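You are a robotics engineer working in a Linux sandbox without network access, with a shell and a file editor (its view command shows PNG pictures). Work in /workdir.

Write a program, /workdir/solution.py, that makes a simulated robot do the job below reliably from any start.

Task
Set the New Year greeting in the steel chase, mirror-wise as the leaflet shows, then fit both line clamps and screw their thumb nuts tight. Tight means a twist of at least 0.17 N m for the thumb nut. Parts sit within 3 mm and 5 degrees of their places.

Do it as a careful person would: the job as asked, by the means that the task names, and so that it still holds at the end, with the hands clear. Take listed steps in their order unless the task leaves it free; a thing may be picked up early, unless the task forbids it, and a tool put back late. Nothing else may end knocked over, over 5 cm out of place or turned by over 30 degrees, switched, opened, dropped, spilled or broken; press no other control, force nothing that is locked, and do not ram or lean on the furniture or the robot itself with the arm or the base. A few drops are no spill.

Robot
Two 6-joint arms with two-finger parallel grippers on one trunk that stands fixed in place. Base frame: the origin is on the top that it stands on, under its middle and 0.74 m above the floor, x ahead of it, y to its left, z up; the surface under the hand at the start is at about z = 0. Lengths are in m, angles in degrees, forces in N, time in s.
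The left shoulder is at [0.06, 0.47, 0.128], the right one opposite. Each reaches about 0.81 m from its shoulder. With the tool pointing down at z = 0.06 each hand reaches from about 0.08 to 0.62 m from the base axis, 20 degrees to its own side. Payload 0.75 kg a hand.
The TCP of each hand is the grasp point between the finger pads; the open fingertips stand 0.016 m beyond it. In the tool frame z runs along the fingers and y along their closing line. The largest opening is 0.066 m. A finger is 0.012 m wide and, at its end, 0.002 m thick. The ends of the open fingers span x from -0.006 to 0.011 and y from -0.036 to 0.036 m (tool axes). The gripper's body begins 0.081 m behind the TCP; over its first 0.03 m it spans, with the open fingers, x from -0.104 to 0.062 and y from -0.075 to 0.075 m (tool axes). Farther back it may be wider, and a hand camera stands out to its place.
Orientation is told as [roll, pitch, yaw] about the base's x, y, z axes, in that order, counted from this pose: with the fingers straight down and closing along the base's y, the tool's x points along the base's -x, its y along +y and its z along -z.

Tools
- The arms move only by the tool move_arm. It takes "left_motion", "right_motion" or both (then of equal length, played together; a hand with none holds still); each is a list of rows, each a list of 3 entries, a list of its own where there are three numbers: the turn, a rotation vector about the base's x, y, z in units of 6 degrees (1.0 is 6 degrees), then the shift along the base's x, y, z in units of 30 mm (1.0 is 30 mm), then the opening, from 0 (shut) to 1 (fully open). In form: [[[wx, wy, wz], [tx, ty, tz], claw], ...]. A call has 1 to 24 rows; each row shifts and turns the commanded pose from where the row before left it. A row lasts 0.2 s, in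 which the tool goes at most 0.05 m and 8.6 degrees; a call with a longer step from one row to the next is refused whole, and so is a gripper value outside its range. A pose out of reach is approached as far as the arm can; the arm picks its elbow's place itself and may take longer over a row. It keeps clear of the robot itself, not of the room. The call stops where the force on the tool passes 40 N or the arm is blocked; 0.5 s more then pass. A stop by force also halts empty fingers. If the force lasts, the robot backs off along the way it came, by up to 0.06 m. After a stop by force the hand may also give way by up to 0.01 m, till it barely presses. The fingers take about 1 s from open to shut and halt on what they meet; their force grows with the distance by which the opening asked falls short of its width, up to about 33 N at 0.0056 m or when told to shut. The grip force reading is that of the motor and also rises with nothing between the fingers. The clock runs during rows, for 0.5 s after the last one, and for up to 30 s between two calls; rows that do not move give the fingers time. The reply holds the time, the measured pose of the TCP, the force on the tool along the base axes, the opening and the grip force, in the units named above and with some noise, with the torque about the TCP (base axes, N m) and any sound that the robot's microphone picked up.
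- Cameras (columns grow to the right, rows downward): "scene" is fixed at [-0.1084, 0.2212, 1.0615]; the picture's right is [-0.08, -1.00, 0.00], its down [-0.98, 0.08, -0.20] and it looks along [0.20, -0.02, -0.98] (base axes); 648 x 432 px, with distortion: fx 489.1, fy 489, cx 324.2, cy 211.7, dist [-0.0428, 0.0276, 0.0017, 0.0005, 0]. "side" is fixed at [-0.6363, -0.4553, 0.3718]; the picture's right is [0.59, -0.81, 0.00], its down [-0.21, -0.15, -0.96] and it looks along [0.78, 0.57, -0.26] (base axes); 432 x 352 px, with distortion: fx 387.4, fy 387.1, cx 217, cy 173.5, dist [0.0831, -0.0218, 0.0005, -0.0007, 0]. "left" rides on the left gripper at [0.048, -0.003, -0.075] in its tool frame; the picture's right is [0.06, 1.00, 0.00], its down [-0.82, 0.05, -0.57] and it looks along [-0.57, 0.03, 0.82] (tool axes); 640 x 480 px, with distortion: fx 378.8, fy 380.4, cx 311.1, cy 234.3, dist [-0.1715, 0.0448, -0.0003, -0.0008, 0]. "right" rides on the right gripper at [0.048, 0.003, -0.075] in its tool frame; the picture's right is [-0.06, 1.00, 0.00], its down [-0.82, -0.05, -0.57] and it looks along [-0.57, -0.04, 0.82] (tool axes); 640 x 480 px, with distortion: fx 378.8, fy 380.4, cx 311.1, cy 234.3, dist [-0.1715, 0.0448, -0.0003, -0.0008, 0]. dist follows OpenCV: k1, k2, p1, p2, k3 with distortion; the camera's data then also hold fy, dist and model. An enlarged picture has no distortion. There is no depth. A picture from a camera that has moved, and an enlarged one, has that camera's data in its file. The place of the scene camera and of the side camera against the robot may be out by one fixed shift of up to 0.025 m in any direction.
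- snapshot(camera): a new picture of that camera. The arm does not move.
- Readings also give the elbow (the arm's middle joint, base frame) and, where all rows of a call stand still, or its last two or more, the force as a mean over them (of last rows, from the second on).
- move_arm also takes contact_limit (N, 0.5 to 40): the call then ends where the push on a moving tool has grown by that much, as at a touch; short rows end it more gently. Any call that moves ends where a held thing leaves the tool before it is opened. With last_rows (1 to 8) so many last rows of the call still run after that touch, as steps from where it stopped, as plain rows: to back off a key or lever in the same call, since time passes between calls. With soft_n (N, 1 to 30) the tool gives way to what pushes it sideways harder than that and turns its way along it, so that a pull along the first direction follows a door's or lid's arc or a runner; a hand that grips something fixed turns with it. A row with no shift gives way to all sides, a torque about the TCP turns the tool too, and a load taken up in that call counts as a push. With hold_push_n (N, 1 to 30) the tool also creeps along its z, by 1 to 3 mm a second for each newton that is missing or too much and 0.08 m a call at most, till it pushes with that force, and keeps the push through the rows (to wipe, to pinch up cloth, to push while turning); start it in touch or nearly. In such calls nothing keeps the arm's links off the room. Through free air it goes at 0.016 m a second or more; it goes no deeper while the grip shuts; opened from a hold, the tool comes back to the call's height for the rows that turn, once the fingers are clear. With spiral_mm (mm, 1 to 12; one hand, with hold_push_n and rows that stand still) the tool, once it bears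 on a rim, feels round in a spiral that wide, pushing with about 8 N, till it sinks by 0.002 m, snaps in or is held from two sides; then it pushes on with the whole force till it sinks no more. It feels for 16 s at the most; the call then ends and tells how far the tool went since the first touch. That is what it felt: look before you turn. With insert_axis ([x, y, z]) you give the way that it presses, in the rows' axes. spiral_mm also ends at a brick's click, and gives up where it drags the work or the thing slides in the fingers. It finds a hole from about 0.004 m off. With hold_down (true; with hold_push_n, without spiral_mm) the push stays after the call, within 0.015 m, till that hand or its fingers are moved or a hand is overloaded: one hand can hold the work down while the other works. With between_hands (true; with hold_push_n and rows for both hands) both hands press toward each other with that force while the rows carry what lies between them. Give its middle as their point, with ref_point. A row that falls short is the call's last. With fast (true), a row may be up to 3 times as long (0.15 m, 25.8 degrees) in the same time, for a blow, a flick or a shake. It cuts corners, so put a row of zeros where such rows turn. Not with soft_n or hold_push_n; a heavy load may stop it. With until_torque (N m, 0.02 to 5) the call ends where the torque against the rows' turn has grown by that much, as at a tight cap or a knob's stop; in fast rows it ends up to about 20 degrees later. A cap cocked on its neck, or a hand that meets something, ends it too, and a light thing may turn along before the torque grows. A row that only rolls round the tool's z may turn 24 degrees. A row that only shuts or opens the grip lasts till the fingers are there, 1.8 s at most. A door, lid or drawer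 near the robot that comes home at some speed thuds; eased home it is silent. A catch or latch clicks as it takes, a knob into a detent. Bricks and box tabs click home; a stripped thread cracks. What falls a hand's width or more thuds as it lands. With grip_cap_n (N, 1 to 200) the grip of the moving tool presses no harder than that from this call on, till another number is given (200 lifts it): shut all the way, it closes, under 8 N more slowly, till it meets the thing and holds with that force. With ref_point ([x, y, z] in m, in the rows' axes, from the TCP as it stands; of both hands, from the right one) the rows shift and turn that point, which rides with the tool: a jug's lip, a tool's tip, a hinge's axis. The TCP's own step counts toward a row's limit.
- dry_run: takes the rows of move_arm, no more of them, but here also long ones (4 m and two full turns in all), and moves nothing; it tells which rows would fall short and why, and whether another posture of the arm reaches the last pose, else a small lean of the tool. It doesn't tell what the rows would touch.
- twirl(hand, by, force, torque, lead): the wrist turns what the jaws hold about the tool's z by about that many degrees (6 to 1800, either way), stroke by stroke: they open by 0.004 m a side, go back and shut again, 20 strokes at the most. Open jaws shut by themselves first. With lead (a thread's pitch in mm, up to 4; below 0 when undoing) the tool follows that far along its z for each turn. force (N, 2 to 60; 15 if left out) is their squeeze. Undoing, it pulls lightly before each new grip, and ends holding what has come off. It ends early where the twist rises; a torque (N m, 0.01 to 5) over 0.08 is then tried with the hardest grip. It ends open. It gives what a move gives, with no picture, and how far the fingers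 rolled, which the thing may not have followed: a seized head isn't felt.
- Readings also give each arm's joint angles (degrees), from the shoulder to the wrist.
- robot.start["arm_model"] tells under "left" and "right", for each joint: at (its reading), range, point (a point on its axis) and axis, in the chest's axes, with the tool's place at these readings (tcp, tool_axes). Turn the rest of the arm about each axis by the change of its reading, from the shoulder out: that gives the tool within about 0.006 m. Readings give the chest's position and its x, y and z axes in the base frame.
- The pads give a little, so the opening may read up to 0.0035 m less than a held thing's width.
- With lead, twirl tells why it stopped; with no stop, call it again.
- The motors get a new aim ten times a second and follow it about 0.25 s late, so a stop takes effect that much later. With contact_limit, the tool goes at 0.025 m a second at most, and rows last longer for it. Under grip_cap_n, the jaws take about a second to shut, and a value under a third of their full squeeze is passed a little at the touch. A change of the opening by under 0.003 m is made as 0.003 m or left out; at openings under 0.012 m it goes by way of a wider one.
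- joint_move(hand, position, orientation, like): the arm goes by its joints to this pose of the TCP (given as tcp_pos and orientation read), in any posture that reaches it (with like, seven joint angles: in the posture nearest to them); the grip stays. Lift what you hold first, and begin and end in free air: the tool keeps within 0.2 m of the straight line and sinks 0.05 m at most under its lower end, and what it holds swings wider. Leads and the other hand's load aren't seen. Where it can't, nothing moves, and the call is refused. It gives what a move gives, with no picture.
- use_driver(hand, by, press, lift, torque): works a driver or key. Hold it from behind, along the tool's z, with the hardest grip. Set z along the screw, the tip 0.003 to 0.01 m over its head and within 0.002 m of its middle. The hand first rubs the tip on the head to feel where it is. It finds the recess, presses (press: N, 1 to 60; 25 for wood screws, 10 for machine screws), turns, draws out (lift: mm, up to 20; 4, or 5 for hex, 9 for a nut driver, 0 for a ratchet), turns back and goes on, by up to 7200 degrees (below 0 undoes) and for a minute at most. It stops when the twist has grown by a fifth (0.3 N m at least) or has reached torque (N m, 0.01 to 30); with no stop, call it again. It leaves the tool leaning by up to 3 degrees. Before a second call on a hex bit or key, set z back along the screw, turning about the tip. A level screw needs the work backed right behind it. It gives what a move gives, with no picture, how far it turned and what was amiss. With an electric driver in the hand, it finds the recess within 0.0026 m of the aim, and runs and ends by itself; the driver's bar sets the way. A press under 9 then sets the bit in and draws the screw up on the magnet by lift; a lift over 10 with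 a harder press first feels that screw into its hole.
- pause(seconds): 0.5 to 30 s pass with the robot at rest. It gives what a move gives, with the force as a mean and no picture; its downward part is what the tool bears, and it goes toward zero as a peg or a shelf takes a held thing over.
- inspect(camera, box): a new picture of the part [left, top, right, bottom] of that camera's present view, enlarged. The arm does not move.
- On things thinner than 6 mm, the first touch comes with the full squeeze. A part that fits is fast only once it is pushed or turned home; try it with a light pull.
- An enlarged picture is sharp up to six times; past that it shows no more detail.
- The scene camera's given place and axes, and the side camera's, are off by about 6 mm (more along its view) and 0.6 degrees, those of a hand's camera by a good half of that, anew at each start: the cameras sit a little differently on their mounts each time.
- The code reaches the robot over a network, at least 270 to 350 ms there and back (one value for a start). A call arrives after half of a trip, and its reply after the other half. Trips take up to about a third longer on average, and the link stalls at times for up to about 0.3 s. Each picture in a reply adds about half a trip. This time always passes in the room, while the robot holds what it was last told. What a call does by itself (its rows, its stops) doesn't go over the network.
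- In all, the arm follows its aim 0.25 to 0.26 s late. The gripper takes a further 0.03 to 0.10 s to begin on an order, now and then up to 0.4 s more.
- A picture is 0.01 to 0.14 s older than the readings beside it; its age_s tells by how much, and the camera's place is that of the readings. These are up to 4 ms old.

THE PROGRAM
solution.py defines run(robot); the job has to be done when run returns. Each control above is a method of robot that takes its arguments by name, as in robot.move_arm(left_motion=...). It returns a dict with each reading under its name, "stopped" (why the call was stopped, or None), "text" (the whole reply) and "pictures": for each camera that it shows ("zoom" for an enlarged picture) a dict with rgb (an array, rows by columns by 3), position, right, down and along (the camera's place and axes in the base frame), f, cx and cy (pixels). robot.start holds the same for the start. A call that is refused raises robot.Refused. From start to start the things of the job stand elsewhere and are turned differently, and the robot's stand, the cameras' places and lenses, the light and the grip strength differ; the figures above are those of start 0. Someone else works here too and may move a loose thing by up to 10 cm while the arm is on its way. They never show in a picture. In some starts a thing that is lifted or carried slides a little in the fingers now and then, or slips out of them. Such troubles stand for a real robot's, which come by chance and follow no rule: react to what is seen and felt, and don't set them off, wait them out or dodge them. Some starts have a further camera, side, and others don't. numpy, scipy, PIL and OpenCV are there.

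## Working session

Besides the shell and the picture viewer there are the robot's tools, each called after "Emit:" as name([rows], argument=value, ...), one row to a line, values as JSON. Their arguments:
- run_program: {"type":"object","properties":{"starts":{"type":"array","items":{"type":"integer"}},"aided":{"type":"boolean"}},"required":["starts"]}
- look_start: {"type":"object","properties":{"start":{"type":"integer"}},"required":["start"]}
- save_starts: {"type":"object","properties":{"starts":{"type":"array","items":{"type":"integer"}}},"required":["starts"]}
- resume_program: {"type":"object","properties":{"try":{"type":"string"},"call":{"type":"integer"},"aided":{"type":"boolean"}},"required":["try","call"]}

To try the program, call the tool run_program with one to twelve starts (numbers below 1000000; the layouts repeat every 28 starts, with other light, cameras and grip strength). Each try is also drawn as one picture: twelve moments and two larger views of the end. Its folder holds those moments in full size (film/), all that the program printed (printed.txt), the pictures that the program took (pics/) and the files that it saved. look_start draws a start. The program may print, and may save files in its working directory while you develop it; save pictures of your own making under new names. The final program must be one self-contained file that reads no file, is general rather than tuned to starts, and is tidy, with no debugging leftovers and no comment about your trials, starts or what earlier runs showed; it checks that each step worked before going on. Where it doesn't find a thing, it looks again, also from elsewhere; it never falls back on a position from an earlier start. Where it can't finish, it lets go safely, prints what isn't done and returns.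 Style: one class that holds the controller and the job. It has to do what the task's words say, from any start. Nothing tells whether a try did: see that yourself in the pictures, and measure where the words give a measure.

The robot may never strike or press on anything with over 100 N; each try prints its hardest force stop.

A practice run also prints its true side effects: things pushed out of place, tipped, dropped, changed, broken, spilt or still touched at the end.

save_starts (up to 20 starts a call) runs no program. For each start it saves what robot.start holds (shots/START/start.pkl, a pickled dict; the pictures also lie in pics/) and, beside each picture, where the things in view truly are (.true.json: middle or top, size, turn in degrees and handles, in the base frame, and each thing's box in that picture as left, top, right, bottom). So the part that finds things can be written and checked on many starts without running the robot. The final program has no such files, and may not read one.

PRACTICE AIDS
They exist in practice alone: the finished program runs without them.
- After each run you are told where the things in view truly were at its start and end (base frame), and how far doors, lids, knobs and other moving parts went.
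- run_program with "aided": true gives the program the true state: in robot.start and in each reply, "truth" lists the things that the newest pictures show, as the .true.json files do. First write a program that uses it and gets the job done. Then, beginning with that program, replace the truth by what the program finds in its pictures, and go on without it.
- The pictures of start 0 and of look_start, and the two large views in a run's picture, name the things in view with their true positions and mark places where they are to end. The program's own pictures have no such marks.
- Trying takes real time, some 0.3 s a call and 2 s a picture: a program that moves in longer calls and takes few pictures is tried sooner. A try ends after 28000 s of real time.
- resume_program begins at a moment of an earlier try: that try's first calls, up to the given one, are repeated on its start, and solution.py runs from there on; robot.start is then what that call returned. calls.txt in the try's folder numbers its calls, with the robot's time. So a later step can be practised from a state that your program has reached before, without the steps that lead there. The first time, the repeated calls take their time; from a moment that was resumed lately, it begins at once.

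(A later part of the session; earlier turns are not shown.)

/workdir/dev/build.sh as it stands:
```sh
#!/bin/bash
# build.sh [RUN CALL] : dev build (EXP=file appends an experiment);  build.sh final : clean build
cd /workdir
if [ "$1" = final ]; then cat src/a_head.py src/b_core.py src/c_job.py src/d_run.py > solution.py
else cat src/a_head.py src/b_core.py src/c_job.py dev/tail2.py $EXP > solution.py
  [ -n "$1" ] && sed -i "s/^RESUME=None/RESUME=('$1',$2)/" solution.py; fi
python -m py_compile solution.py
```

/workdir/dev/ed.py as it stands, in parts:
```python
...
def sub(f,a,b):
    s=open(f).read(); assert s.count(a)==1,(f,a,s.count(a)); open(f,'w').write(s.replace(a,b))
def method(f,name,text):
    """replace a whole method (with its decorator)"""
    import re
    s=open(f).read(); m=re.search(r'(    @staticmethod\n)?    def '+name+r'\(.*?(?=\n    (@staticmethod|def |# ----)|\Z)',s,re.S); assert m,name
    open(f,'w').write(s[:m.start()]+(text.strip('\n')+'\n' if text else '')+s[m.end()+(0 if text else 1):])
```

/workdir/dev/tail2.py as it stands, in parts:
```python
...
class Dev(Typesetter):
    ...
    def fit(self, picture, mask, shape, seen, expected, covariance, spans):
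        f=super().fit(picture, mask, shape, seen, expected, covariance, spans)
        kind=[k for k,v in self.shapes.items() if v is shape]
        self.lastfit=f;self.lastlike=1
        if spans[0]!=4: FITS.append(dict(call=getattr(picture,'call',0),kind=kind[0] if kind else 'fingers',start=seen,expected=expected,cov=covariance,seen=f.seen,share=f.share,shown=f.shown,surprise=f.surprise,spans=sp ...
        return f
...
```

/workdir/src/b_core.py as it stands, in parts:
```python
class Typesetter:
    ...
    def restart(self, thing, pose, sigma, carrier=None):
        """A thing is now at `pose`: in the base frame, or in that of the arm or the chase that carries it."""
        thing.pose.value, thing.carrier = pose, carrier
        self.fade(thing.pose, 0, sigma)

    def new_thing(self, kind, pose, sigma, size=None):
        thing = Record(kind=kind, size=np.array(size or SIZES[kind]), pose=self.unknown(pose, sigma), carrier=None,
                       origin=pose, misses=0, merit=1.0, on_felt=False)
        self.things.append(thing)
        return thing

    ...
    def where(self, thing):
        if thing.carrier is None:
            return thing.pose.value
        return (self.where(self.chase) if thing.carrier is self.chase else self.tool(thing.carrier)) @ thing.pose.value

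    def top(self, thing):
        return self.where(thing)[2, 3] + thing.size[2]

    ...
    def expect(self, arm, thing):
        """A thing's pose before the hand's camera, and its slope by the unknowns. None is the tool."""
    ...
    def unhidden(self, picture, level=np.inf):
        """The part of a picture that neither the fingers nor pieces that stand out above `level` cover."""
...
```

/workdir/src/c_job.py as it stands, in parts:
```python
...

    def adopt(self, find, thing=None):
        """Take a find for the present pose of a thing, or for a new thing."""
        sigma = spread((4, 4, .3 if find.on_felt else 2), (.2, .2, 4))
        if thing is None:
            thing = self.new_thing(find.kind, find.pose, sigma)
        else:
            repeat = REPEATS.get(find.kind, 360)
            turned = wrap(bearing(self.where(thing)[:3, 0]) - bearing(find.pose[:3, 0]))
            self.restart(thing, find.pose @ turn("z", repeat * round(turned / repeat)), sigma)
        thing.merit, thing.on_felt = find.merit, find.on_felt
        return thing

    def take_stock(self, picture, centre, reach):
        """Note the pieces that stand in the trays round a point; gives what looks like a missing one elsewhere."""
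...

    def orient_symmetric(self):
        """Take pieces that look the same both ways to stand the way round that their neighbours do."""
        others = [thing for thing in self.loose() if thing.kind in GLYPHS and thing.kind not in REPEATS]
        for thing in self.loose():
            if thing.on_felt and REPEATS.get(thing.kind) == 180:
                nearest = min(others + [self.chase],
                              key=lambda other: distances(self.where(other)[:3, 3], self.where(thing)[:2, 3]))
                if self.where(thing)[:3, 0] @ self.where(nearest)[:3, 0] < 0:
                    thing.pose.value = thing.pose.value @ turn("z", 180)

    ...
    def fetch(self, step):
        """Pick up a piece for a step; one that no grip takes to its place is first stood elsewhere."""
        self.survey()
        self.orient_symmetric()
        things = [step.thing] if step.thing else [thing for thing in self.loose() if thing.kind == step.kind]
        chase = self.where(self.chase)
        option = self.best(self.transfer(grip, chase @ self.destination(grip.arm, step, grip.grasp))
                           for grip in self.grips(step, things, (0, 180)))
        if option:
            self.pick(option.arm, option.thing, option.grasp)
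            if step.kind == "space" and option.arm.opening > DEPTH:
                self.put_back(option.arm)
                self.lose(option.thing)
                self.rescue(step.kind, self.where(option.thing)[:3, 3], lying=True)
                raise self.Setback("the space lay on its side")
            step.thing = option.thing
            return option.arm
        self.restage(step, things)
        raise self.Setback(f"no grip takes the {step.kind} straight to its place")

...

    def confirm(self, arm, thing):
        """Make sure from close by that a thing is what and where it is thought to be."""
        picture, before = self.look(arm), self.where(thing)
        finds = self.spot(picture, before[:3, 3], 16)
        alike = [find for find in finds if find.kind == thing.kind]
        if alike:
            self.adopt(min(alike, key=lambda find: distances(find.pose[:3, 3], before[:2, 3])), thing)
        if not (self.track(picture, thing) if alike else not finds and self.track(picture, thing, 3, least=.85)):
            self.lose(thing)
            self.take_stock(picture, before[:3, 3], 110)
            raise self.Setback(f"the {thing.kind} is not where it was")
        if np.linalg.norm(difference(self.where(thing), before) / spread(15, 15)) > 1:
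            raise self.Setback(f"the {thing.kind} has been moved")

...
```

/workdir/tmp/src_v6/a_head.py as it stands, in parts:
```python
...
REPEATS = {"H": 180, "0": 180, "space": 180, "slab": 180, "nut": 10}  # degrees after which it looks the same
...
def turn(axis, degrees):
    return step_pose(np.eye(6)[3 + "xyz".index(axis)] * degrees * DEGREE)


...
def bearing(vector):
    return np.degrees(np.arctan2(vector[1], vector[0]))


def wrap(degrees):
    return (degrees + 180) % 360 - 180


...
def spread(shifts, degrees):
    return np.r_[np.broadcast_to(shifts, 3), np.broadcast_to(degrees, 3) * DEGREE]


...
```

```bash
cd /workdir; sed -n 400,770p src/c_job.py; cat src/d_run.py; cat dev/tail2.py
```

```text
        tips = [[(x, way * (half + y), TIP[2] - 5) for x in range(-3, 12, 2) for y in (4, 6, 8, 10)] for way in (-1, 1)]
        ground = sample(picture.image, project(picture, apply(invert(picture.place) @ goal, tips))) + 12
        cost = (min(np.log(ground).std(1).max() * 12, 3) + 3 * self.crowding(lump, grasp, self.where(lump))
                + 3 * abs(self.fumbled @ goal[:3, 1]))
        return [Record(arm=arm, thing=lump, grasp=grasp, cost=cost) for arm in self.arms if half < 27]

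    def removals(self, lump):
        """Ways to take a lump to an emptied place, lying across the arm's reach so that it is easy to turn."""
        places = self.free_places(self.where(lump)[:3, 3])
        askew = bearing(self.in_chase(lump)[0])
        for side, tilt in product((0, 90, 180, 270, askew + 90, askew - 90), (0, 15, -15, 30, -30)):
            for grip, place in product(self.lump_grips(lump, side, 0, tilt), places):
                across = bearing(place[:3, 3] - grip.arm.shoulder) + 90 * (lump.piece not in ("clamp", "nut"))
                cost = abs(tilt) / 10 + self.span(lump, grip.grasp) / 20
                cost += 2 * lump.settled * (distances(place[:3, 3], self.where(lump)[:2, 3]) < 20)
                for target in (place @ turn("z", across + swing) for swing in (0, 180)):
                    yield self.transfer(grip, target, cost + 3 * self.crowding(lump, grip.grasp, target))

    def pattern(self, lump, side):
        """How patterned one side of a type is that lies in a tray; only its face is not plain."""
        pose = self.where(lump) @ turn("z", side)
        picture = self.best_view((pose @ turn("z", 180 + swing) @ shift(-back, 0, 65) @ DOWN, abs(swing) / 20 + cost)
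                                 for swing in (0, 25, -25) for back, cost in ((70, 0), (35, 1)))
        if not picture:
            return .07
        length, width = np.roll(lump.size[:2], side // 90)
        end = [[(length / 2, y * width, z) for y in np.linspace(-.3, .3, 15)] for z in range(3, 12)]
        colours = sample(picture.image, project(picture, apply(invert(self.camera(picture)) @ pose, end)))
        return np.log(colours.sum(2) + 36).std(1).mean()

    def tops(self, lump):
        """The sides of a lump that may come up, as angles from its length."""
        if lump.piece not in GLYPHS:
            return (0, 180) if lump.piece == "space" else (90, 270)
        patterns = {}
        for side in (0, 180, 90, 270) if lump.size[0] < lump.size[1] + 3 else (0, 180):
            if max(patterns.values(), default=0) < .15:
                patterns[side] = self.pattern(lump, side)
        return [side for side, pattern in patterns.items() if pattern > max(patterns.values()) - .03]

    def turnings(self, lump):
        """Ways to tip a lump over its lower edge, with the hand leaning one way first and then the other."""
        for side in self.tops(lump):
            edge = shift(np.roll(lump.size[:2], side // 90)[0] / 2) @ turn("z", -side)
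            for heading, tilt, by in ((0, -35, 79), (0, -30, 72), (180, 43, 79), (180, 40, 72)):
                for grip, swing in product(self.lump_grips(lump, side, heading, tilt), range(0, 360, 30)):
                    target = self.where(lump) @ turn("z", swing) @ shift(7) @ turn("y", -by) @ edge
                    yield self.transfer(grip, target, (79 - by) / 4 + 3 * self.crowding(lump, grip.grasp, target))

    def rescue(self, kind, place, lying=False):
        """Take a stray piece to an emptied place in a tray, and turn it there until it stands upright."""
        for moves in range(8):
            lump = self.size_up(kind, place, lying)
            if not lump:
                return
            lump.settled = moves > 0
            turning = lump.settled and self.best(self.turnings(lump))
            option = turning or self.best(self.removals(lump))
            if option:
                self.carry(option)
            self.lose(lump)
            if not option:
                return
            place, lying = option.target[:3, 3], lying and not turning

    # ------------------------------------------------------------------ putting in place

    def holding(self, arm, place):
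        """The tool's pose that brings what it holds to a place in the chase."""
        return self.where(self.chase) @ place @ invert(self.held(arm).pose.value)

    def sight_held(self, arm):
        """Measure the chase and the piece in the fingers, which may have slid; tells if the piece was seen."""
        picture, thing = self.look(arm), self.held(arm)
        tops = [apply(pose, (0, 0, thing.size[2]))
                for pose in (self.expect(arm, thing)[0], self.seek(picture, thing, 10, (-4, 0, 4)))]
        slid = distances(tops[0], tops[1][:2]) > 1.2
        self.loosen(thing, spread((1.5, .2, 3), (.5, 4, .5)) if slid else spread((.2, .05, .2), (.1, .4, .1)))
        seen = self.track(picture, thing, 10, (-4, 0, 4), .4)
        self.sight_chase(picture)
        return seen

    def thread(self, arm, place, edge, depth):
        """Lower the held piece toward `place` till its foot is `depth` below an edge, feeling for the way in."""
        thing = self.held(arm)
        self.move(arm, self.holding(arm, shift(z=edge - 5.5 - place[2, 3]) @ place), pace=3)
        if self.in_chase(thing)[2, 3] > edge - depth:
            felt = self.play(arm, [arm.aim] * 2, hold_push_n=4, spiral_mm=3, insert_axis=[0, 0, -1])
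            if not felt["stopped"]:
                arm.goal = self.tool(arm)
                self.start_afresh(arm)
            if self.in_chase(thing)[2, 3] > edge - depth:
                raise self.Setback(f"the {thing.kind} does not go in")

    def approach(self, arm, place, clear):
        """Carry the held piece to `clear` millimetres above a place in the chase."""
        self.travel(arm, self.holding(arm, place))
        seen = False
        for height in (clear + 18, clear + 6):
            self.descend(arm, self.holding(arm, place), [height])
            seen |= self.sight_held(arm)
        if not seen:
            raise self.Setback(f"the {self.held(arm).kind} has shifted in the fingers")
        self.descend(arm, self.holding(arm, place), [clear])

    def line_end(self, step):
        """How far the part of a line that is set before a step reaches, counted toward its closed end."""
        if not step.before:
            return SLOT_END
        return step.line.way * self.in_chase(step.before.thing)[0, 3] - step.before.thing.size[0] / 2

    def set_type(self, arm, step):
        """Lower a type into the slot behind its neighbour and slide it up to its place."""
        thing, way = step.thing, step.line.way
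        short = max(way * step.place[0, 3] + thing.size[0] / 2 - self.line_end(step), 0) + 5
        entry = shift(-way * short) @ step.place
        self.approach(arm, entry, CHASE_TOP - SLOT_FLOOR + 4)
        self.thread(arm, entry, CHASE_TOP, 2.5)
        push = 0.0
        for _ in range(5):
            self.move(arm, self.holding(arm, shift(way * push) @ step.place), pace=2.5)
            short = way * (step.place - self.in_chase(thing))[0, 3]
            if short < .5 or push >= 7:
                break
            push = min(push + short, 7)
        if self.in_chase(thing)[2, 3] > CHASE_TOP - 2.5:
            raise self.Setback(f"the {thing.kind} has come out of the slot")
        self.release(arm, shift(self.in_chase(thing)[0, 3], step.line.y, SLOT_FLOOR), self.chase)

    def fit_clamp(self, arm, step):
        """Thread a clamp over its stud and lower it into the slot, which is tighter than the hole.

        Leaning toward an outer corner and drawn that way against the stud, its foot is over the slot's middle.
        """
        def leaning(side, pull, height):
            return (step.place @ shift(CLAMP_HOLE + pull, side * pull, height - SLOT_FLOOR)
                    @ turn("y", 2.3) @ turn("x", -2.3 * side) @ shift(-CLAMP_HOLE))

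        self.approach(arm, leaning(0, 0, SLOT_FLOOR), STUD_TOP - SLOT_FLOOR + 4)
        self.thread(arm, leaning(0, 0, SLOT_FLOOR), STUD_TOP, 3)
        for side in (1, -1):
            if self.in_chase(step.thing)[2, 3] > CHASE_TOP - 1.8:
                self.move(arm, *[self.holding(arm, leaning(side, 2, height))
                                 for height in (CHASE_TOP + 5, SLOT_FLOOR + 2)], pace=2)
        if self.in_chase(step.thing)[2, 3] > CHASE_TOP - 1.8:
            self.thread(arm, step.place, CHASE_TOP, 1.8)
        self.move(arm, self.holding(arm, shift(z=.5) @ step.place), pace=1)
        self.release(arm, step.place, self.chase)

    def start_nut(self, arm, step):
        """Put a nut on its stud and give it its first turn."""
        place = self.destination(arm, step, invert(step.thing.pose.value))
        self.approach(arm, place, STUD_TOP - NUT_START + 4)
        self.thread(arm, place, STUD_TOP, 1.3)
        self.sight_held(arm)
        if np.linalg.norm((self.in_chase(step.thing) - place)[:3, 3]) > 2:
            raise self.Setback("the nut does not sit on its stud")
        self.restart(step.thing, shift(z=-.4) @ place, spread((.3, .3, 1), (1, 1, .1)), self.chase)
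        with suppress(self.Blocked):
            self.roll(arm, max(-self.free_arc(arm, step.thing)[0], 30))
        self.grip(arm, arm.opening + 12)

    def check(self, picture, step):
        """See that a piece that has been let go sits in its place; the next type will close a small gap."""
        arm, thing = picture.arm, step.thing
        self.sight_chase(picture)
        if not self.track(picture, thing, 4, (-3, 0, 3)):
            self.move(arm, shift(z=20) @ arm.goal)
            if not self.track(self.look(arm), thing, 4, (-3, 0, 3)):
                self.confirm(arm, thing)
                self.restart(thing, self.in_chase(thing), spread(.5, .5), self.chase)
        follower = next((other.kind for other in self.steps if other.before is step), None)
        along = {"clamp": 1.5, None: 2.5}.get(follower, 8)
        snug = shift(.4 * step.line.way) @ step.place
        if (np.abs(pose_step(invert(snug) @ self.in_chase(thing))) > spread((along, 1.5, 2), 4)).any():
            raise self.Setback(f"the {step.kind} does not sit in its place")

    def look_into_chase(self, place):
        above = self.where(self.chase) @ place @ shift(z=45)
        return self.best_view((above @ hand_pose(heading, 0), heading % 180 / 90) for heading in range(0, 360, 90))

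    def review(self, step):
        """Look again at a type that has been set; if it has been upset since, it is to be set anew."""
        picture = self.look_into_chase(self.in_chase(step.thing))
        if picture:
            step.done = False
            self.loosen(step.thing, spread((2, .3, .3), .5))
            self.check(picture, step)
            step.done = True

    def check_stud(self, step):
        """Look whether a nut that is missing has stayed on its stud; it then only has to be screwed down."""
        picture = self.look_into_chase(step.place)
        if picture:
            self.sight_chase(picture)
            step.thing = self.new_thing("nut", step.place, spread(1, 1))
            self.restart(step.thing, shift(z=-1) @ step.place, spread((.4, .4, 2.5), (3, 3, .1)), self.chase)
            if not self.track(picture, step.thing, 4, least=.7):
                self.forget(step.thing)

    # ------------------------------------------------------------------ screwing

    def over_nut(self, arm, nut, heading, inset=.5):
        """The pose for gripping a nut on its stud, `inset` farther onto the pads than the tool's axis."""
        foot = self.where(nut)[:3, 3]
        tips = max(foot[2] + 2, NUT_SEAT + 3)
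        heading += bearing(foot - arm.shoulder)
        return shift(*foot[:2], tips + TIP[2]) @ turn("z", heading) @ DOWN @ shift(-inset)

    def free_arc(self, arm, nut):
        """The headings between which a hand can roll over a nut without meeting the robot itself."""
        nearer = shift(*self.where(nut)[:2, 3] * -5 / np.hypot(*self.where(nut)[:2, 3]))
        free = [side for side in range(-160, 161, 10) if self.reaches(arm, nearer @ self.over_nut(arm, nut, side))]
        arc = max(np.split(free or [0], np.flatnonzero(np.diff(free) > 10) + 1), key=len)
        return arc[0], arc[-1]

    def roll(self, arm, degrees):
        """Turn a gripped nut down along its thread; tells whether it met resistance."""
        poses = [arm.aim @ turn("z", degrees * part) @ shift(z=PITCH * degrees * part / 360)
                 for part in np.linspace(0, 1, int(degrees / 14) + 2)[1:]]
        stopped = self.play(arm, poses, until_torque=.13)["stopped"]
        arm.goal = self.tool(arm)
        return bool(stopped)

    def take_nut(self, arm, nut, *how):
        """Grip a nut on its stud, clear of the clamp."""
        arm.claw, goal = nut.size[0] + 11, self.over_nut(arm, nut, *how)
        if distances(goal[:3, 3], self.tool(arm)[:2, 3]) > 15:
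            self.travel(arm, goal)
        self.move(arm, shift(z=goal[2, 3] + 24 - arm.goal[2, 3]) @ arm.goal)
        self.jump(arm, shift(z=24) @ goal)
        self.descend(arm, goal, [10])
        picture = self.look(arm)
        self.sight_chase(picture)
        self.loosen(nut, spread((.05, .05, .7), .05))
        if not self.track(picture, nut, 4, least=.4) and self.in_chase(nut)[2, 3] > NUT_START - 2:
            self.confirm(arm, nut)
            raise self.Setback("the nut is not on its stud")
        self.arrive(arm, self.over_nut(arm, nut, *how), (1.5, 2, 1.6))
        self.grip(arm, 0)
        if abs(arm.opening - nut.size[0]) > 3:
            raise self.Setback("the fingers did not take the nut squarely")

    def wring(self, arm, inset):
        """Turn on in small steps till the nut is well over tight or the pads slip; gives the greatest twist."""
        twists = []
        for _ in range(24):
            aim = arm.aim @ shift(inset) @ turn("z", 4) @ shift(-inset)
            reply = self.play(arm, [aim] * 4)
            twists.append(-np.dot(reply[arm.name + "_ft_torque"], arm.reading[:3, 2]))
            if twists[-1] > NUT_TORQUE + .15 or max(twists[:-10], default=0) > NUT_TORQUE:
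                break
        arm.goal = self.tool(arm)
        return max(twists)

    def room_to_screw(self, nut):
        """The arm that is to screw a nut down, and the headings at which its strokes end and begin."""
        for arm in sorted(self.arms, key=lambda arm: self.strain(arm, self.over_nut(arm, nut, 0)) + arm.parked):
            last, first = self.free_arc(arm, nut)
            if first - last >= 100:
                return arm, last, first
        raise self.Setback("no hand has room to turn the nut")

    def screw_nut(self, nut):
        """Run a nut down stroke by stroke, then tighten it; the last twist is always a forward one."""
        arm, last, first = self.room_to_screw(nut)
        seated = tight = False
        for _ in range(30):
            self.take_nut(arm, nut, *(((first + last) / 2 + 45, 3.0) if seated else (first,)))
            low = self.in_chase(nut)[2, 3] < NUT_SEAT + 2.2
            try:
                if seated:
                    tight, seated = low and self.wring(arm, 3.0) > NUT_TORQUE + .07, False
                else:
                    seated = self.roll(arm, first - last) and low
                    nut.pose.value = shift(z=0 if seated else PITCH * (last - first) / 360) @ nut.pose.value
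            except self.Blocked:
                here = wrap(bearing(-arm.goal[:3, 0]) - bearing(arm.goal[:3, 3] - arm.shoulder))
                last, first = max((last, here - 30), (here + 10, first), key=lambda arc: arc[1] - arc[0])
            self.grip(arm, nut.size[0] + 11)
            if tight:
                return
            if first - last < 70:
                break
        raise self.Setback("the nut does not come tight")

    # ------------------------------------------------------------------ the job

    def carry_out(self):
        """Do the first step that is not done yet."""
        step = self.pending()[0]
        if step.kind == "nut" and not step.thing and "nut" in self.missing():
            self.check_stud(step)
        if not (step.kind == "nut" and step.thing and step.thing.carrier is self.chase):
            arm = next((arm for arm in self.arms if self.held(arm)), None) or self.fetch(step)
            step.thing.misses += 1
            if step.thing.misses > 3:
                self.put_back(arm)
                if step.before and step.kind != "nut":
                    self.review(step.before)
                raise self.Setback(f"the {step.kind} needs a new grip")
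            {"clamp": self.fit_clamp, "nut": self.start_nut}.get(step.kind, self.set_type)(arm, step)
        if step.kind == "nut":
            self.screw_nut(step.thing)
        else:
            self.move(arm, shift(z=32) @ arm.goal)
            self.check(self.look(arm), step)
        step.done = True

    def recover(self):
        """Get both hands into free air, with nothing in them but a piece that is on its way to the chase."""
        for arm in self.arms:
            thing = self.held(arm)
            if thing and arm.opening < 6:
                self.lose(thing)
            elif thing and all(step.thing is not thing for step in self.steps):
                self.put_back(arm)
            elif not thing and not arm.claw:
                self.grip(arm, arm.opening + 11)
            self.rise(arm)
        for thing in self.loose():
            if thing.kind == "lump":
                self.lose(thing)

    def persist(self, action):
        """Do something, starting it anew after each setback, up to a limit."""
        reasons = []
        while True:
            try:
                if reasons:
                    self.recover()
                return action()
            except (self.Setback, self.robot.Refused) as setback:
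                reasons.append(str(setback))
                self.setbacks += 1
                if len(reasons) > 11 or self.setbacks > 70 or sum("to be found" in text for text in reasons) > 1:
                    raise self.Setback(reasons[-1]) from None

    def prepare(self):
        self.find_chase()
        for arm in self.arms:
            if not arm.calibrated and not self.close_in(arm):
                raise self.Setback(f"the {arm.name} hand's camera does not see the chase")
        self.survey()

    def withdraw(self):
        """Put down whatever is still held and take both hands away."""
        self.recover()
        for arm in self.arms:
            if self.held(arm):
                self.put_back(arm)
        for arm in sorted(self.arms, key=lambda arm: arm.parked):
            self.park(arm)

    def run(self):
        try:
            self.persist(self.prepare)
            while self.pending():
                self.persist(self.carry_out)
            print("The greeting is set, both clamps are fitted and both nuts are tight.")
        except self.Setback as reason:
            print(f"Stopped ({reason}). Not done:",
                  ", ".join(f"{step.kind} of the line {step.line.name}" for step in self.pending()))
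        self.setbacks = 0
        try:
            self.persist(self.withdraw)
        except self.Setback as reason:
            print(f"The hands are not clear ({reason}).")
def run(robot):
    Typesetter(robot).run()
# ======================= dev only
import pickle, json, time, traceback, glob, os
np.set_printoptions(precision=1, suppress=True, linewidth=200)
RESUME=None
LIMIT=10
NOTES=[];SPY=None;FITS=[];SETBACKS=[];SAVES={};DEPTHS=[0]
def note(*a):
    NOTES.append(f'[{SPY.n} {SPY.t:.0f}s] '+' '.join(str(x) for x in a))
def six(T):
    v=pose_step(T); v[3:]/=DEGREE; return v
class Spy:
    def __init__(s, robot):
        s.r=robot; s.start=robot.start; s.Refused=robot.Refused; s.log={}; s.t=0; s.n=RESUME[1] if RESUME else 0; s.last=s.start; s.truth=s.start.get('truth'); s.pics=[]; s.truths={}
    def __getattr__(s, name):
        def call(**kw):
            s.n+=1
            try: r=getattr(s.r,name)(**kw)
            except s.Refused as e:
                s.log[s.n]=(name,kw,e.args); note('REFUSED',name,e); raise
            s.t=r.get('time_s',s.t)
            if 'left_opening' in r: s.last=r
            if name=='snapshot': s.pics.append(s.n); s.truth=r.get('truth'); s.truths[s.n]=s.truth
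            s.log[s.n]=(name,kw,{k:v for k,v in r.items() if k not in('pictures','truth','text')})
            if r.get('stopped'): note('STOP',r['stopped'][:90])
            odd=[l[:200] for l in r.get('text','').split('\n') if not l.startswith(('left_','right_','chest','time_s','taken','stopped','every row')) and 'joints allow' not in l and l]
            if odd: note('TEXT',[o[:110] for o in odd])
            return r
        return call
NAMES={'blank':'space','h':'H','a':'A','p':'P','y':'Y','star':'star','two':'2','nought':'0','seven':'7','line':'clamp','steel':'chase'}
def truth_list(T):
    out=[]
    for t in T or []:
        w=t['name'].split();k=NAMES.get(w[0]) or NAMES.get(w[1],t['name'])
        out.append((k,shift(*np.array(t['centre'])*1e3)@turn('z',t['yaw']),t.get('tilt',0)))
    return out
def near_truth(p):
    T=[(distances(q[:3,3],p[:2]),k,q[:3,3],t) for k,q,t in truth_list(SPY.truth) if k!='chase']
    return 'true {1} {2} tilt {3}'.format(*min(T,key=lambda x:x[0])) if T else ''
class Dev(Typesetter):
    class Setback(Exception):
        def __init__(s,*a):
            super().__init__(*a); note('SETBACK',*a); SETBACKS.append(f'{SPY.n}:{str(a[0])[:50]}')
    class Blocked(Setback): pass
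    def fit(self, picture, mask, shape, seen, expected, covariance, spans):
        f=super().fit(picture, mask, shape, seen, expected, covariance, spans)
        kind=[k for k,v in self.shapes.items() if v is shape]
        self.lastfit=f;self.lastlike=1
        if spans[0]!=4: FITS.append(dict(call=getattr(picture,'call',0),kind=kind[0] if kind else 'fingers',start=seen,expected=expected,cov=covariance,seen=f.seen,share=f.share,shown=f.shown,surprise=f.surprise,spans=spans,op=picture.arm.opening if picture.arm else 0,mask=cv2.imencode('.png',(mask*255).astype(np.uint8))[1]))
        return f
    def likeness(self,*a):
        self.lastlike=super().likeness(*a); return self.lastlike
    def look(self, arm):
        p=super().look(arm); p.call=SPY.n; FITS.append(dict(call=p.call,kind='camera',arm=arm.name,tool=self.tool(arm),seat=arm.seat.value,op=arm.opening,chase=self.where(self.chase))); return p
    def track(self, picture, thing, *a, **k):
        g=super().track(picture, thing, *a, **k); f=self.lastfit
        note('   track',thing.kind,'held' if thing.carrier is picture.arm else '','OK' if g else 'FAIL',f'sh {f.share:.2f} vis {f.shown:.2f} like {self.lastlike:.2f} surp {f.surprise:.1f}',f.step/spread(1,1))
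        return g
    def track_fingers(self,p):
        g=super().track_fingers(p); note('   fingers',g,p.arm.seat.value[:3,3]); return g
    def spot(self,p,c,r,*a):
        f=super().spot(p,c,r,*a)
        if f or not a: note('   spot',np.array(c[:2]),r,' '.join(f'{x.kind}:{x.merit:.2f}@{x.pose[0,3]:.0f},{x.pose[1,3]:.0f},{x.pose[2,3]:.0f}/{bearing(x.pose[:3,0]):.0f}' for x in f))
        return f
    def best(self,options):
        o=super().best(options)
        if not o: note(' NO PLAN')
        elif hasattr(o,'thing'): note(' plan',o.arm.name,o.thing.kind,f'cost {o.cost:.1f} head {bearing(-o.grasp[:3,0]):.0f} tilt {np.degrees(np.arcsin(o.grasp[2,0])):.0f}',o.poses[0][:2,3],*(('->',o.target[:3,3],'J',*[np.degrees(self.joints_for(o.arm,p))[3:].round() for p in o.poses]) if o.thing.kind=='lump' else ()))
        return o
    def size_up(self,kind,place,*a):
        l=super().size_up(kind,place,*a);note(' LUMP',kind,place[:2],*((six(self.where(l))[[0,1,2,5]],l.size[:2]) if l else ('none',)),near_truth(place));return l
    def pattern(self,l,side):
        b=super().pattern(l,side);note('  black',side,round(b,2));return b
    def state(self,tag,arm):
        th=self.held(arm);r=SPY.last;C=self.where(self.chase)
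        note('  '+tag,six(self.in_chase(th)) if th else '','err',C[:3,:3].T@(self.tool(arm)-arm.goal)[:3,3],'F',C[:3,:3].T@r[arm.name+'_ft_force'],'op',round(arm.opening,1))
    def pick(self,arm,thing,grasp):
        super().pick(arm,thing,grasp); note('  picked',(thing.pose.value-invert(grasp))[:3,3],'op',round(arm.opening,1),'N',SPY.last[arm.name+'_grip_force'])
    def arrive(self,arm,goal,*a):
        n=SPY.n
        try: super().arrive(arm,goal,*a)
        finally: note('  arrive',(invert(goal)@self.tool(arm))[:3,3],'calls',SPY.n-n)
    def approach(self,arm,*a):
        super().approach(arm,*a); self.state('above',arm)
    def thread(self,arm,*a):
        n=SPY.n
        try: super().thread(arm,*a)
        finally: self.state(f'sunk/{SPY.n-n}',arm)
    def release(self,arm,*a):
        self.state('release',arm); super().release(arm,*a)
    def check(self,arm,step):
        try: super().check(arm,step)
        finally:
            if step.thing: note('  PLACED',step.kind,six(invert(step.place)@self.in_chase(step.thing)),'chase',six(self.where(self.chase))[[0,1,5]])
    def roll(self,arm,deg):
        r=super().roll(arm,deg); note('  roll',r,'j',np.degrees(arm.joints[5]).round(),'T',round(-np.dot(SPY.last[arm.name+'_ft_torque'],arm.reading[:3,2]),2),'op',round(arm.opening,1)); return r
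    def free_arc(self,arm,nut):
        n=len(NOTES);r=super().free_arc(arm,nut);del NOTES[n:];note('  ARC',arm.name,r);return r
    def take_nut(self,arm,nut,*a):
        super().take_nut(arm,nut,*a); note('  NUT',self.in_chase(nut)[:3,3].round(1),'chase',six(self.where(self.chase))[[0,1,5]])
    def wring(self,arm,*a):
        n=SPY.n;r=super().wring(arm,*a)
        note('  WRING',round(r,2),' '.join(f"{-np.dot(SPY.log[k][2][arm.name+'_ft_torque'],arm.reading[:3,2]):.2f}/{SPY.log[k][2][arm.name+'_opening']*1e3:.1f}" for k in range(n+1,SPY.n+1))); return r
    def save(self):
        SAVES[SPY.n]=pickle.dumps({k:v for k,v in vars(self).items() if k not in('robot','shapes','lastfit','prepare','done')})
    @property
    def done(self): return next((i for i,s in enumerate(self.steps) if not s.done),99)
    def carry_out(self):
        if len(SETBACKS)>LIMIT: raise RuntimeError('too many setbacks')
        self.save(); note('STEP',self.done,self.pending()[0].kind); super().carry_out()
    def review(self,step):
        note(' REVIEW',step.kind); super().review(step)
    def screw_nut(self,step):
        self.save(); super().screw_nut(step)
def run(robot):
    global SPY
    SPY=Spy(robot); job=None; t0=time.process_time()
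    try:
        if RESUME:
            job=Dev.__new__(Dev); vars(job).update(pickle.loads(pickle.load(open(f'/workdir/runs/{RESUME[0]}/log.pkl','rb'))['saves'][RESUME[1]]))
            job.robot=SPY; job.shapes={k:shape_of(k) for k in SIZES}; job.prepare=lambda:None
            for a in job.arms:
                if not hasattr(a,'mount'):
                    a.lag=np.zeros(6)
                    a.mount=invert(a.reading)@job.as_picture(SPY.snapshot(camera=a.name)['pictures'][a.name]).place
        else: job=Dev(SPY)
        job.run()
    except Exception:
        note(traceback.format_exc()); print(traceback.format_exc()[-300:])
    SPY.snapshot(camera='scene')
    T=truth_list(SPY.truth);C=[p for k,p,_ in T if k=='chase']
    if C and job:
        C=C[0].copy();C[2,3]=0;worst=[]
        for s in job.steps[:-2]:
            E=[(np.linalg.norm((d:=invert(s.place@shift(z=SIZES[s.kind][2]/2))@invert(C)@p)[:3,3]),abs(wrap(bearing(d[:3,0]))),t) for k,p,t in T if k==s.kind]
            e=min(E) if E else (99,0,0); worst.append(e)
        note('TRUTH',' '.join(f'{s.kind}:{e[0]:.1f}/{e[1]:.0f}/{e[2]}' for s,e in zip(job.steps,worst)))
        print('worst',np.max(worst,0))
    open('notes.txt','w').write('\n'.join(NOTES)+'\n'); pickle.dump(dict(log=SPY.log,fits=FITS,pics=SPY.pics,saves=SAVES,truths=SPY.truths),open('log.pkl','wb'))
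    print('cpu',round(time.process_time()-t0),'setbacks',len(SETBACKS),[s for s in SETBACKS if 'slipped' not in s][:8])
```

```bash
cd /workdir; mkdir -p tmp/src_v7; cp src/*.py tmp/src_v7/; cat dev/ed.py; cat dev/n.sh; cat dev/exp17.py; grep -n "SETBACK\|STEP\|DROP" runs/039_start1024/notes.txt | head -60
```

```text
A,B,C,T='/workdir/src/a_head.py','/workdir/src/b_core.py','/workdir/src/c_job.py','/workdir/dev/tail2.py'
def sub(f,a,b):
    s=open(f).read(); assert s.count(a)==1,(f,a,s.count(a)); open(f,'w').write(s.replace(a,b))
def method(f,name,text):
    """replace a whole method (with its decorator)"""
    import re
    s=open(f).read(); m=re.search(r'(    @staticmethod\n)?    def '+name+r'\(.*?(?=\n    (@staticmethod|def |# ----)|\Z)',s,re.S); assert m,name
    open(f,'w').write(s[:m.start()]+(text.strip('\n')+'\n' if text else '')+s[m.end()+(0 if text else 1):])
#!/bin/bash
# n.sh RUN from to [width]
awk -F'[][ ]' -v a=$2 -v b=$3 '$2>=a && $2<=b' /workdir/runs/$1/notes.txt | cut -c1-${4:-170}
# forced drops at the lift or early in the carry, for a random choice of steps; nuts are only started
LIMIT=40
_approach=Dev.approach
DROPPED=set()
def approach(self,arm,place,clear):
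    seed=int(abs(self.robot.start['pictures']['scene']['f'])*1000)%100000
    chosen=set(np.random.default_rng(seed).permutation(17)[:8].tolist())
    rng=np.random.default_rng(seed+self.done*7+1)
    if self.done in chosen and self.done not in DROPPED:
        DROPPED.add(self.done);self.make_room(arm)
        if rng.uniform()<.3:
            self.move(arm,shift(z=rng.uniform(20,50))@arm.goal);self.grip(arm,33);note('DROP',self.held(arm).kind,'lift')
        else:
            self.rise(arm)
            goal=self.holding(arm,place);goal=shift(z=CARRY-goal[2,3])@goal
            P=self.path(arm,arm.aim,self.command_for(arm,goal),28)
            rows=[self.row(arm,difference(b,a)) for a,b in zip(P,P[1:])][:24]
            k=min(int(rng.uniform(0,10)),len(rows)-1);rows=rows[:k+3]
            for r in rows[k:]: r[2]=.5
            self.take_readings(self.robot.move_arm(**{arm.name+'_motion':rows}))
            arm.goal=self.tool(arm);arm.aim=P[len(rows)];note('DROP',self.held(arm).kind,k,len(P))
        self.grip(arm,0)
    _approach(self,arm,place,clear)
Dev.approach=approach
Dev.screw_nut=lambda self,nut:None
19:[76 112s] STEP 0 space
27:[90 134s] DROP space 5 7
28:[91 135s] SETBACK the space slipped out
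29:[91 135s] STEP 0 space
35:[106 158s] SETBACK the fingers did not take the lump squarely
36:[108 162s] STEP 0 space
42:[123 183s] SETBACK the fingers did not take the lump squarely
43:[125 186s] STEP 0 space
87:[249 386s] SETBACK the space lay on its side
88:[250 388s] STEP 0 space
97:[262 403s] SETBACK the space slipped out
98:[262 403s] STEP 0 space
133:[329 509s] STEP 1 H
141:[343 532s] DROP H 9 15
142:[344 534s] SETBACK the H slipped out
143:[344 534s] STEP 1 H
165:[405 623s] SETBACK the H has been moved
166:[406 625s] STEP 1 H
171:[412 630s] SETBACK the H has been moved
172:[413 631s] STEP 1 H
177:[419 637s] SETBACK the H has been moved
178:[420 638s] STEP 1 H
183:[426 644s] SETBACK the H has been moved
184:[427 645s] STEP 1 H
189:[433 650s] SETBACK the H has been moved
190:[434 652s] STEP 1 H
195:[440 657s] SETBACK the H has been moved
196:[441 659s] STEP 1 H
201:[447 664s] SETBACK the H has been moved
202:[448 665s] STEP 1 H
207:[454 670s] SETBACK the H has been moved
208:[455 672s] STEP 1 H
226:[477 698s] STEP 2 A
234:[489 714s] DROP A 5 13
235:[490 715s] SETBACK the A slipped out
236:[490 715s] STEP 2 A
244:[507 745s] SETBACK the lump slipped out
245:[507 745s] STEP 2 A
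255:[522 763s] SETBACK the A slipped out
256:[522 763s] STEP 2 A
275:[548 795s] STEP 3 P
293:[571 824s] STEP 4 P
301:[585 846s] DROP P 5 9
302:[586 847s] SETBACK the P slipped out
303:[586 847s] STEP 4 P
330:[636 918s] STEP 5 Y
348:[661 952s] STEP 6 space
366:[684 979s] STEP 7 star
384:[707 1007s] STEP 8 7
402:[731 1040s] STEP 9 2
420:[755 1074s] STEP 10 0
438:[779 1108s] STEP 11 2
446:[791 1122s] DROP 2 lift
447:[792 1123s] SETBACK the 2 slipped out
448:[793 1125s] STEP 11 2
467:[818 1157s] STEP 12 star
475:[830 1171s] DROP star lift
476:[831 1172s] SETBACK the star slipped out
477:[832 1173s] STEP 12 star
487:[847 1192s] SETBACK the star slipped out
```

```bash
cd /workdir; python - <<'E'
import json,glob,numpy as np
for s in range(28):
    fs=glob.glob(f'shots/{s}/pics/*scene.true.json')+glob.glob(f'shots/{s}/*scene.true.json')
    if not fs: print(s,'none'); continue
    T=json.load(open(fs[0]))
    T=T if isinstance(T,list) else T.get('things',T)
    c=[t for t in T if 'chase' in t['name']]
    if not c: print(s,'no chase');continue
    y=c[0]['yaw']
    print(s,round(y),[(t['name'].split()[0][:3]+t['name'].split()[1][:3],round((t['yaw']-y+180)%360-180)) for t in T if any(w in t['name'].split()[:2] for w in('h','nought','blank','a'))])
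E
```

```text
0 -102 [('blaspa', 2), ('leth', 18), ('leta', 18), ('blaspa', 18), ('fignou', 2)]
1 -119 [('blaspa', 33), ('leth', 53), ('leta', 53), ('blaspa', 53), ('fignou', 33)]
2 -107 [('blaspa', 10), ('leth', 47), ('leta', 47), ('blaspa', 47), ('fignou', 10)]
3 -85 [('blaspa', 18), ('leth', -5), ('leta', -5), ('blaspa', -5), ('fignou', 18)]
4 -56 [('blaspa', -9), ('leth', -22), ('leta', -22), ('blaspa', -22), ('fignou', -9)]
5 -95 [('blaspa', -9), ('leth', 36), ('leta', 36), ('blaspa', 36), ('fignou', -9)]
6 -99 [('blaspa', 7), ('leth', 10), ('leta', 10), ('blaspa', 10), ('fignou', 7)]
7 -86 [('blaspa', -2), ('leth', 13), ('leta', 13), ('blaspa', 13), ('fignou', -2)]
8 -106 [('blaspa', 23), ('leth', 25), ('leta', 25), ('blaspa', 25), ('fignou', 23)]
9 -124 [('blaspa', 29), ('leth', 34), ('leta', 34), ('blaspa', 34), ('fignou', 29)]
10 -80 [('blaspa', -23), ('leth', -10), ('leta', -10), ('blaspa', -10), ('fignou', -23)]
11 -102 [('blaspa', 12), ('leth', 22), ('leta', 22), ('blaspa', 22), ('fignou', 12)]
12 -70 [('blaspa', 7), ('leth', -5), ('leta', -5), ('blaspa', -5), ('fignou', 7)]
13 -112 [('blaspa', 20), ('leth', 14), ('leta', 14), ('blaspa', 14), ('fignou', 20)]
14 -97 [('blaspa', 18), ('leth', -1), ('leta', -1), ('blaspa', -1), ('fignou', 18)]
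15 -81 [('blaspa', 16), ('leth', 8), ('leta', 8), ('blaspa', 8), ('fignou', 16)]
16 -93 [('blaspa', 9), ('leth', -16), ('leta', -16), ('blaspa', -16), ('fignou', 9)]
17 -80 [('blaspa', -27), ('leth', 2), ('leta', 2), ('blaspa', 2), ('fignou', -27)]
18 -56 [('blaspa', -33), ('leth', -34), ('leta', -34), ('blaspa', -34), ('fignou', -33)]
19 -65 [('blaspa', -29), ('leth', -41), ('leta', -41), ('blaspa', -41), ('fignou', -29)]
20 -88 [('blaspa', -3), ('leth', -6), ('leta', -6), ('blaspa', -6), ('fignou', -3)]
21 -103 [('blaspa', 8), ('leth', 6), ('leta', 6), ('blaspa', 6), ('fignou', 8)]
22 -74 [('blaspa', 0), ('leth', -4), ('leta', -4), ('blaspa', -4), ('fignou', 0)]
23 -95 [('blaspa', -13), ('leth', 5), ('leta', 5), ('blaspa', 5), ('fignou', -13)]
24 -82 [('blaspa', -5), ('leth', 14), ('leta', 14), ('blaspa', 14), ('fignou', -5)]
25 -114 [('blaspa', 23), ('leth', 12), ('leta', 12), ('blaspa', 12), ('fignou', 23)]
26 95 [('blaspa', -20), ('leth', 17), ('leta', 17), ('blaspa', 17), ('fignou', -20)]
27 -122 [('blaspa', 40), ('leth', 14), ('leta', 14), ('blaspa', 14), ('fignou', 40)]
```

```bash
cd /workdir; python - <<'E'
exec(open('dev/ed.py').read())
method(C,'adopt','''
    def adopt(self, find, thing=None):
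        """Take a find for the present pose of a thing, or for a new thing.

        What looks the same when turned is taken to stand most nearly as it did, or else as the chase does.
        """
        sigma, repeat = spread((4, 4, .3 if find.on_felt else 2), (.2, .2, 4)), REPEATS.get(find.kind, 360)
        turned = wrap(bearing(self.where(thing or self.chase)[:3, 0]) - bearing(find.pose[:3, 0]))
        pose = find.pose @ turn("z", repeat * round(turned / repeat))
        thing = thing or self.new_thing(find.kind, pose, sigma)
        self.restart(thing, pose, sigma)
        thing.merit, thing.on_felt = find.merit, find.on_felt
''')
method(C,'orient_symmetric','')
sub(C,'''        self.orient_symmetric()
''','')
sub(C,'''    def confirm(self, arm, thing):''','''    def find_head(self, picture, thing):
        """Tell from close by which way round an H stands; its bar lies a little above the middle."""
        seen, mask = self.expect(picture.arm, thing)[0], self.unhidden(picture, self.top(thing))
        prior = np.diag(spread((1, 1, 2), (.5, .5, 2)) ** 2)
        kept, turned = (self.fit(picture, mask, self.shapes[thing.kind], pose, pose, prior, (3, 2, 2))
                        for pose in (seen, seen @ turn("z", 180)))
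        if turned.share > kept.share + .06:
            thing.pose.value = thing.pose.value @ turn("z", 180)

    def confirm(self, arm, thing):''')
sub(C,'''before[:2, 3])), thing)
''','''before[:2, 3])), thing)
            if thing.kind == "H":
                self.find_head(picture, thing)
''')
E
grep -n "adopt(" src/c_job.py; sed -n '/def sweep/,/def grasp/p' src/c_job.py | tail -15; dev/n.sh 039_start1024 370 415 200
```

```text
101:    def adopt(self, find, thing=None):
120:                self.adopt(find)
126:                self.adopt(find, *there[:1])
297:            self.adopt(min(alike, key=lambda find: distances(find.pose[:3, 3], before[:2, 3])), thing)
                           project(picture, points)[None], 0)[0]
            unseen &= (clear < .99) | (distances(TABLE, centre) > 80)
            if lost or rings.min() > 0:
                strays += [patch for kind in self.missing() for patch in self.patches(picture, kind, centre, 105)]
                for stray in strays:
                    place = stray.pose[:3, 3]
                    if stray.kind in self.missing() and self.outside(place) < 130 and distances(place, examined) > 15:
                        self.rescue(stray.kind, place)
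                        examined.append(place[:2])
        return True

    # ------------------------------------------------------------------ picking up

    @staticmethod
    def grasp(step, heading, tilt, room):
[375 583s]    spot [362.9 337. ] 30 
[375 583s]  LUMP H [362.9 337. ] [364.3 336.3   7.   67.3] [22.6 18.9] true H [370. 337.  16.] tilt 90
[380 589s]   black 0 0.37
[381 589s]  plan left lump cost 3.8 head 180 tilt -43 [367.3 343.5] -> [367.8 344.7  18.1] J [  42.   69. -137.] [-37.  66. -47.]
[386 597s]   arrive [-0.7  1.1 -1.2] calls 1
[387 598s]   picked [-0.5  0.  -0.3] op 16.9 N 31.7
[392 607s]   release [-338.8   99.1   16.5  104.4  -18.   126.8] err [-0.3 -0.2 -0.6] F [2.3 1.7 4.7] op 16.9
[398 614s]    spot [367.8 344.7] 30 H:0.80@364,335,7/68
[398 614s]  LUMP H [367.8 344.7] none true H [369. 335.  19.] tilt 0
[399 614s]  plan left H cost 1.0 head -0 tilt -8 [363.2 333.7]
[403 620s]    spot [363.7 334.9] 16 H:0.74@364,335,7/68
[403 620s]    track H  OK sh 0.86 vis 1.00 like 0.94 surp 0.4 [-0.4 -0.1  0.8 -0.  -0.  -0.2]
[405 623s]    track H  FAIL sh 0.55 vis 1.00 like 1.00 surp 0.9 [-0.8  0.   1.1 -0.  -0.1  0. ]
[405 623s] SETBACK the H has been moved
[406 625s] STEP 1 H
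[407 625s]  plan left H cost 2.0 head -0 tilt -8 [363.3 333.4]
[410 627s]    spot [363.8 334.6] 16 H:0.69@364,335,7/68
[410 627s]    track H  OK sh 0.69 vis 1.00 like 0.93 surp 0.5 [-0.4 -0.1  0.9 -0.  -0.   0. ]
[412 630s]    track H  FAIL sh 0.56 vis 1.00 like 1.00 surp 0.7 [-0.3  0.1  0.6 -0.  -0.   0. ]
[412 630s] SETBACK the H has been moved
[413 631s] STEP 1 H
[414 631s]  plan left H cost 3.0 head -0 tilt -8 [363.4 333.7]
```

```bash
cd /workdir; dev/build.sh 039_start1024 344; dev/n.sh 039_start1034 600 690 190; cat dev/show.py | head -40
```

```text
[600 844s]    track nut  OK sh 0.93 vis 1.00 like 1.00 surp 1.2 [ 0.3  0.1 -0.1 -0.   0.1 -0.3]
[601 846s]   picked [-0.2  0.  -0.8] op 23.7 N 29.3
[605 851s]    track nut held OK sh 0.98 vis 0.86 like 1.00 surp 0.4 [ 0.  -0.1 -0.   0.  -0.1  0. ]
[605 851s]    track chase  OK sh 0.71 vis 0.22 like 1.00 surp 2.8 [-3.   0.1 -0.4  0.1  0.  -0. ]
[607 853s]    track nut held OK sh 0.97 vis 0.86 like 1.00 surp 0.2 [ 0.1 -0.  -0.2 -0.   0.   0. ]
[607 853s]    track chase  OK sh 0.73 vis 0.20 like 1.00 surp 1.0 [-0.8  0.1  0.1  0.  -0.  -0.1]
[608 855s]   above [-85.9  21.2  34.8  -0.1   0.2 -38.3] err [0.2 0.2 1.8] F [ 6.  -3.9  3.2] op 23.7
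[610 871s] STOP stopped in row 2 (right hand): it sank and bears again, or is held from two sides; the com
[610 871s] TEXT ['the right tool went since the first touch: [-0.0003, 0.0038, -0.0047]']
[610 871s]   sunk/2 [-81.5  20.5  24.2  -0.3  -0.4 -39.3] err [0. 0. 0.] F [-2.3  1.1  3.2] op 23.2
[611 871s]    track nut held OK sh 0.99 vis 0.85 like 1.00 surp 0.8 [ 0.2 -0.   2.4  0.1  0.6  0. ]
[611 871s]    track chase  FAIL sh 0.26 vis 0.14 like 1.00 surp 0.9 [-0.7  0.2  0.2 -0.  -0.   0.1]
[611 871s]    track chase  FAIL sh 0.29 vis 0.12 like 1.00 surp 0.0 [-0.9  0.3  0.  -0.  -0.   0.2]
[616 877s]    track chase  OK sh 0.91 vis 0.25 like 1.00 surp 0.2 [ 3.1  1.8 -0.  -0.   0.  -1.2]
[620 881s]    track chase  FAIL sh 0.70 vis 0.36 like 1.00 surp 10.1 [-8.7  1.5  3.4  0.2 -0.4  0.1]
[628 895s]    track chase  FAIL sh 0.36 vis 0.32 like 1.00 surp 1.4 [ 1.6 34.6 -0.   0.  -0.  -0.7]
[639 920s]    track chase  OK sh 0.92 vis 0.29 like 1.00 surp 0.2 [ 0.2 -0.3  0.1 -0.   0.  -0.9]
[643 924s]    track chase  OK sh 0.98 vis 0.35 like 1.00 surp 1.2 [-0.1  0.7  0.4  0.  -0.   0.1]
[647 929s]    track chase  OK sh 1.00 vis 0.16 like 1.00 surp 0.6 [ 0.1 -0.3 -0.  -0.   0.   0.1]
[647 929s] SETBACK the chase was lost from sight
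[648 931s] STEP 15 nut
[651 934s]    track nut held OK sh 0.98 vis 0.85 like 1.00 surp 0.8 [-0.   0.  -0.3 -0.1 -0.2  0. ]
[651 934s]    track chase  OK sh 0.70 vis 0.23 like 1.00 surp 4.1 [-3.9  0.5 -0.1  0.1 -0.  -0. ]
[653 936s]    track nut held OK sh 0.97 vis 0.85 like 1.00 surp 0.3 [ 0.1  0.  -0.2 -0.  -0.   0. ]
[653 936s]    track chase  OK sh 0.69 vis 0.21 like 1.00 surp 1.5 [-1.2 -0.4  0.3 -0.  -0.1 -0.1]
[654 937s]   above [-86.   20.1  32.6   0.   -0.  -36.9] err [-0.  -0.9 -0.4] F [ 6.6 -4.8  2.4] op 23.2
[656 949s] STOP stopped in row 2 (right hand): it sank and bears again, or is held from two sides; the com
[656 949s] TEXT ['the right tool went since the first touch: [-0.0007, 0.0048, -0.0052]']
[656 949s]   sunk/2 [-80.9  20.4  23.7  -0.6  -0.6 -37.1] err [0. 0. 0.] F [-5.5  3.5  2.2] op 23.2
[657 949s]    track nut held OK sh 1.00 vis 0.85 like 1.00 surp 1.0 [-0.3 -0.   3.   0.2  0.7  0. ]
[657 949s]    track chase  FAIL sh 0.26 vis 0.14 like 1.00 surp 0.6 [-0.2  0.5  0.1 -0.  -0.   0. ]
[657 949s]    track chase  FAIL sh 0.29 vis 0.14 like 1.00 surp 0.2 [-1.4  0.5  0.1 -0.  -0.   0. ]
[662 954s]    track chase  OK sh 0.89 vis 0.26 like 1.00 surp 0.2 [ 2.8  2.1  0.  -0.   0.  -1.2]
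[666 959s]    track chase  OK sh 0.99 vis 0.35 like 1.00 surp 1.2 [-0.1  0.6  0.4  0.1  0.   0.2]
[670 964s]    track chase  OK sh 0.66 vis 0.19 like 1.00 surp 4.3 [-0.1  3.2 -0.3  0.1  0.   0. ]
[670 964s] SETBACK the chase was lost from sight
[671 966s] STEP 15 nut
[674 969s]    track nut held OK sh 1.00 vis 0.85 like 1.00 surp 1.0 [ 0.   0.  -0.5 -0.2  0.1  0. ]
[674 969s]    track chase  OK sh 0.67 vis 0.22 like 1.00 surp 2.5 [-1.6 -1.5  0.  -0.  -0.1 -0.1]
[676 971s]    track nut held OK sh 0.99 vis 0.85 like 1.00 surp 0.5 [ 0.1  0.  -0.3 -0.1  0.   0. ]
[676 971s]    track chase  OK sh 0.70 vis 0.22 like 1.00 surp 2.7 [-2.8 -0.3  0.2  0.  -0.   0. ]
[677 973s]   above [-85.9  21.5  31.3  -0.1   0.1 -35.5] err [ 0.1  0.5 -1.7] F [ 9.3 -6.1  0.3] op 23.2
[679 988s] STOP stopped in row 2 (right hand): it sank and bears again, or is held from two sides; the com
[679 988s] TEXT ['the right tool went since the first touch: [-0.0015, 0.0025, -0.0049]']
[679 988s]   sunk/2 [-81.9  20.9  25.3  -0.3  -1.1 -35.7] err [0. 0. 0.] F [-3.8  2.8  2.2] op 23.2
[680 988s]    track nut held OK sh 1.00 vis 0.84 like 1.00 surp 0.7 [ 0.2 -0.   1.7 -0.   1.3  0. ]
[680 988s]    track chase  OK sh 0.74 vis 0.11 like 1.00 surp 4.7 [ 4.1  0.2 -0.2 -0.  -0.1 -0.2]
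# show.py RUN cols width call[:kind] ... : pictures with fitted outlines, optionally cropped round the kind
import sys;sys.path.insert(0,'/workdir/dev')
from lib import *
R=Run(sys.argv[1]);ims=[]
for a in sys.argv[4:]:
    c,_,k=a.partition(':');c=int(c);p=R.pic(c);im=cv2.imread(R.files[c]);S=1;o=np.zeros(2)
    fs=[f for f in R.fits if f['call']==c and f['kind'] not in('camera','fingers')]
    if k:
        f=[f for f in fs if f['kind']==k.rstrip('-')][-1];px=project(p,apply(f['seen'],[(0,0,SIZES[f['kind']][2])]))[0]
        o=np.clip(px-(107,80),0,(640-214,480-160)).astype(int);S=3
        im=cv2.resize(im[o[1]:o[1]+160,o[0]:o[0]+214],None,fx=3,fy=3,interpolation=cv2.INTER_CUBIC)
    if not k.endswith('-'):
      for f in fs:
        for x in (project(p,apply(f['seen'],shape_of(f['kind']).points))-o+.5)*S-.5:
            if abs(x).max()<3000: cv2.circle(im,tuple(np.round(x).astype(int)),1,(0,0,255) if f['kind']!='chase' else (0,255,255),-1)
    cv2.putText(im,a,(5,20),0,.7,(255,0,255),2);ims.append(im)
mont(ims,int(sys.argv[2]),int(sys.argv[3]))
```

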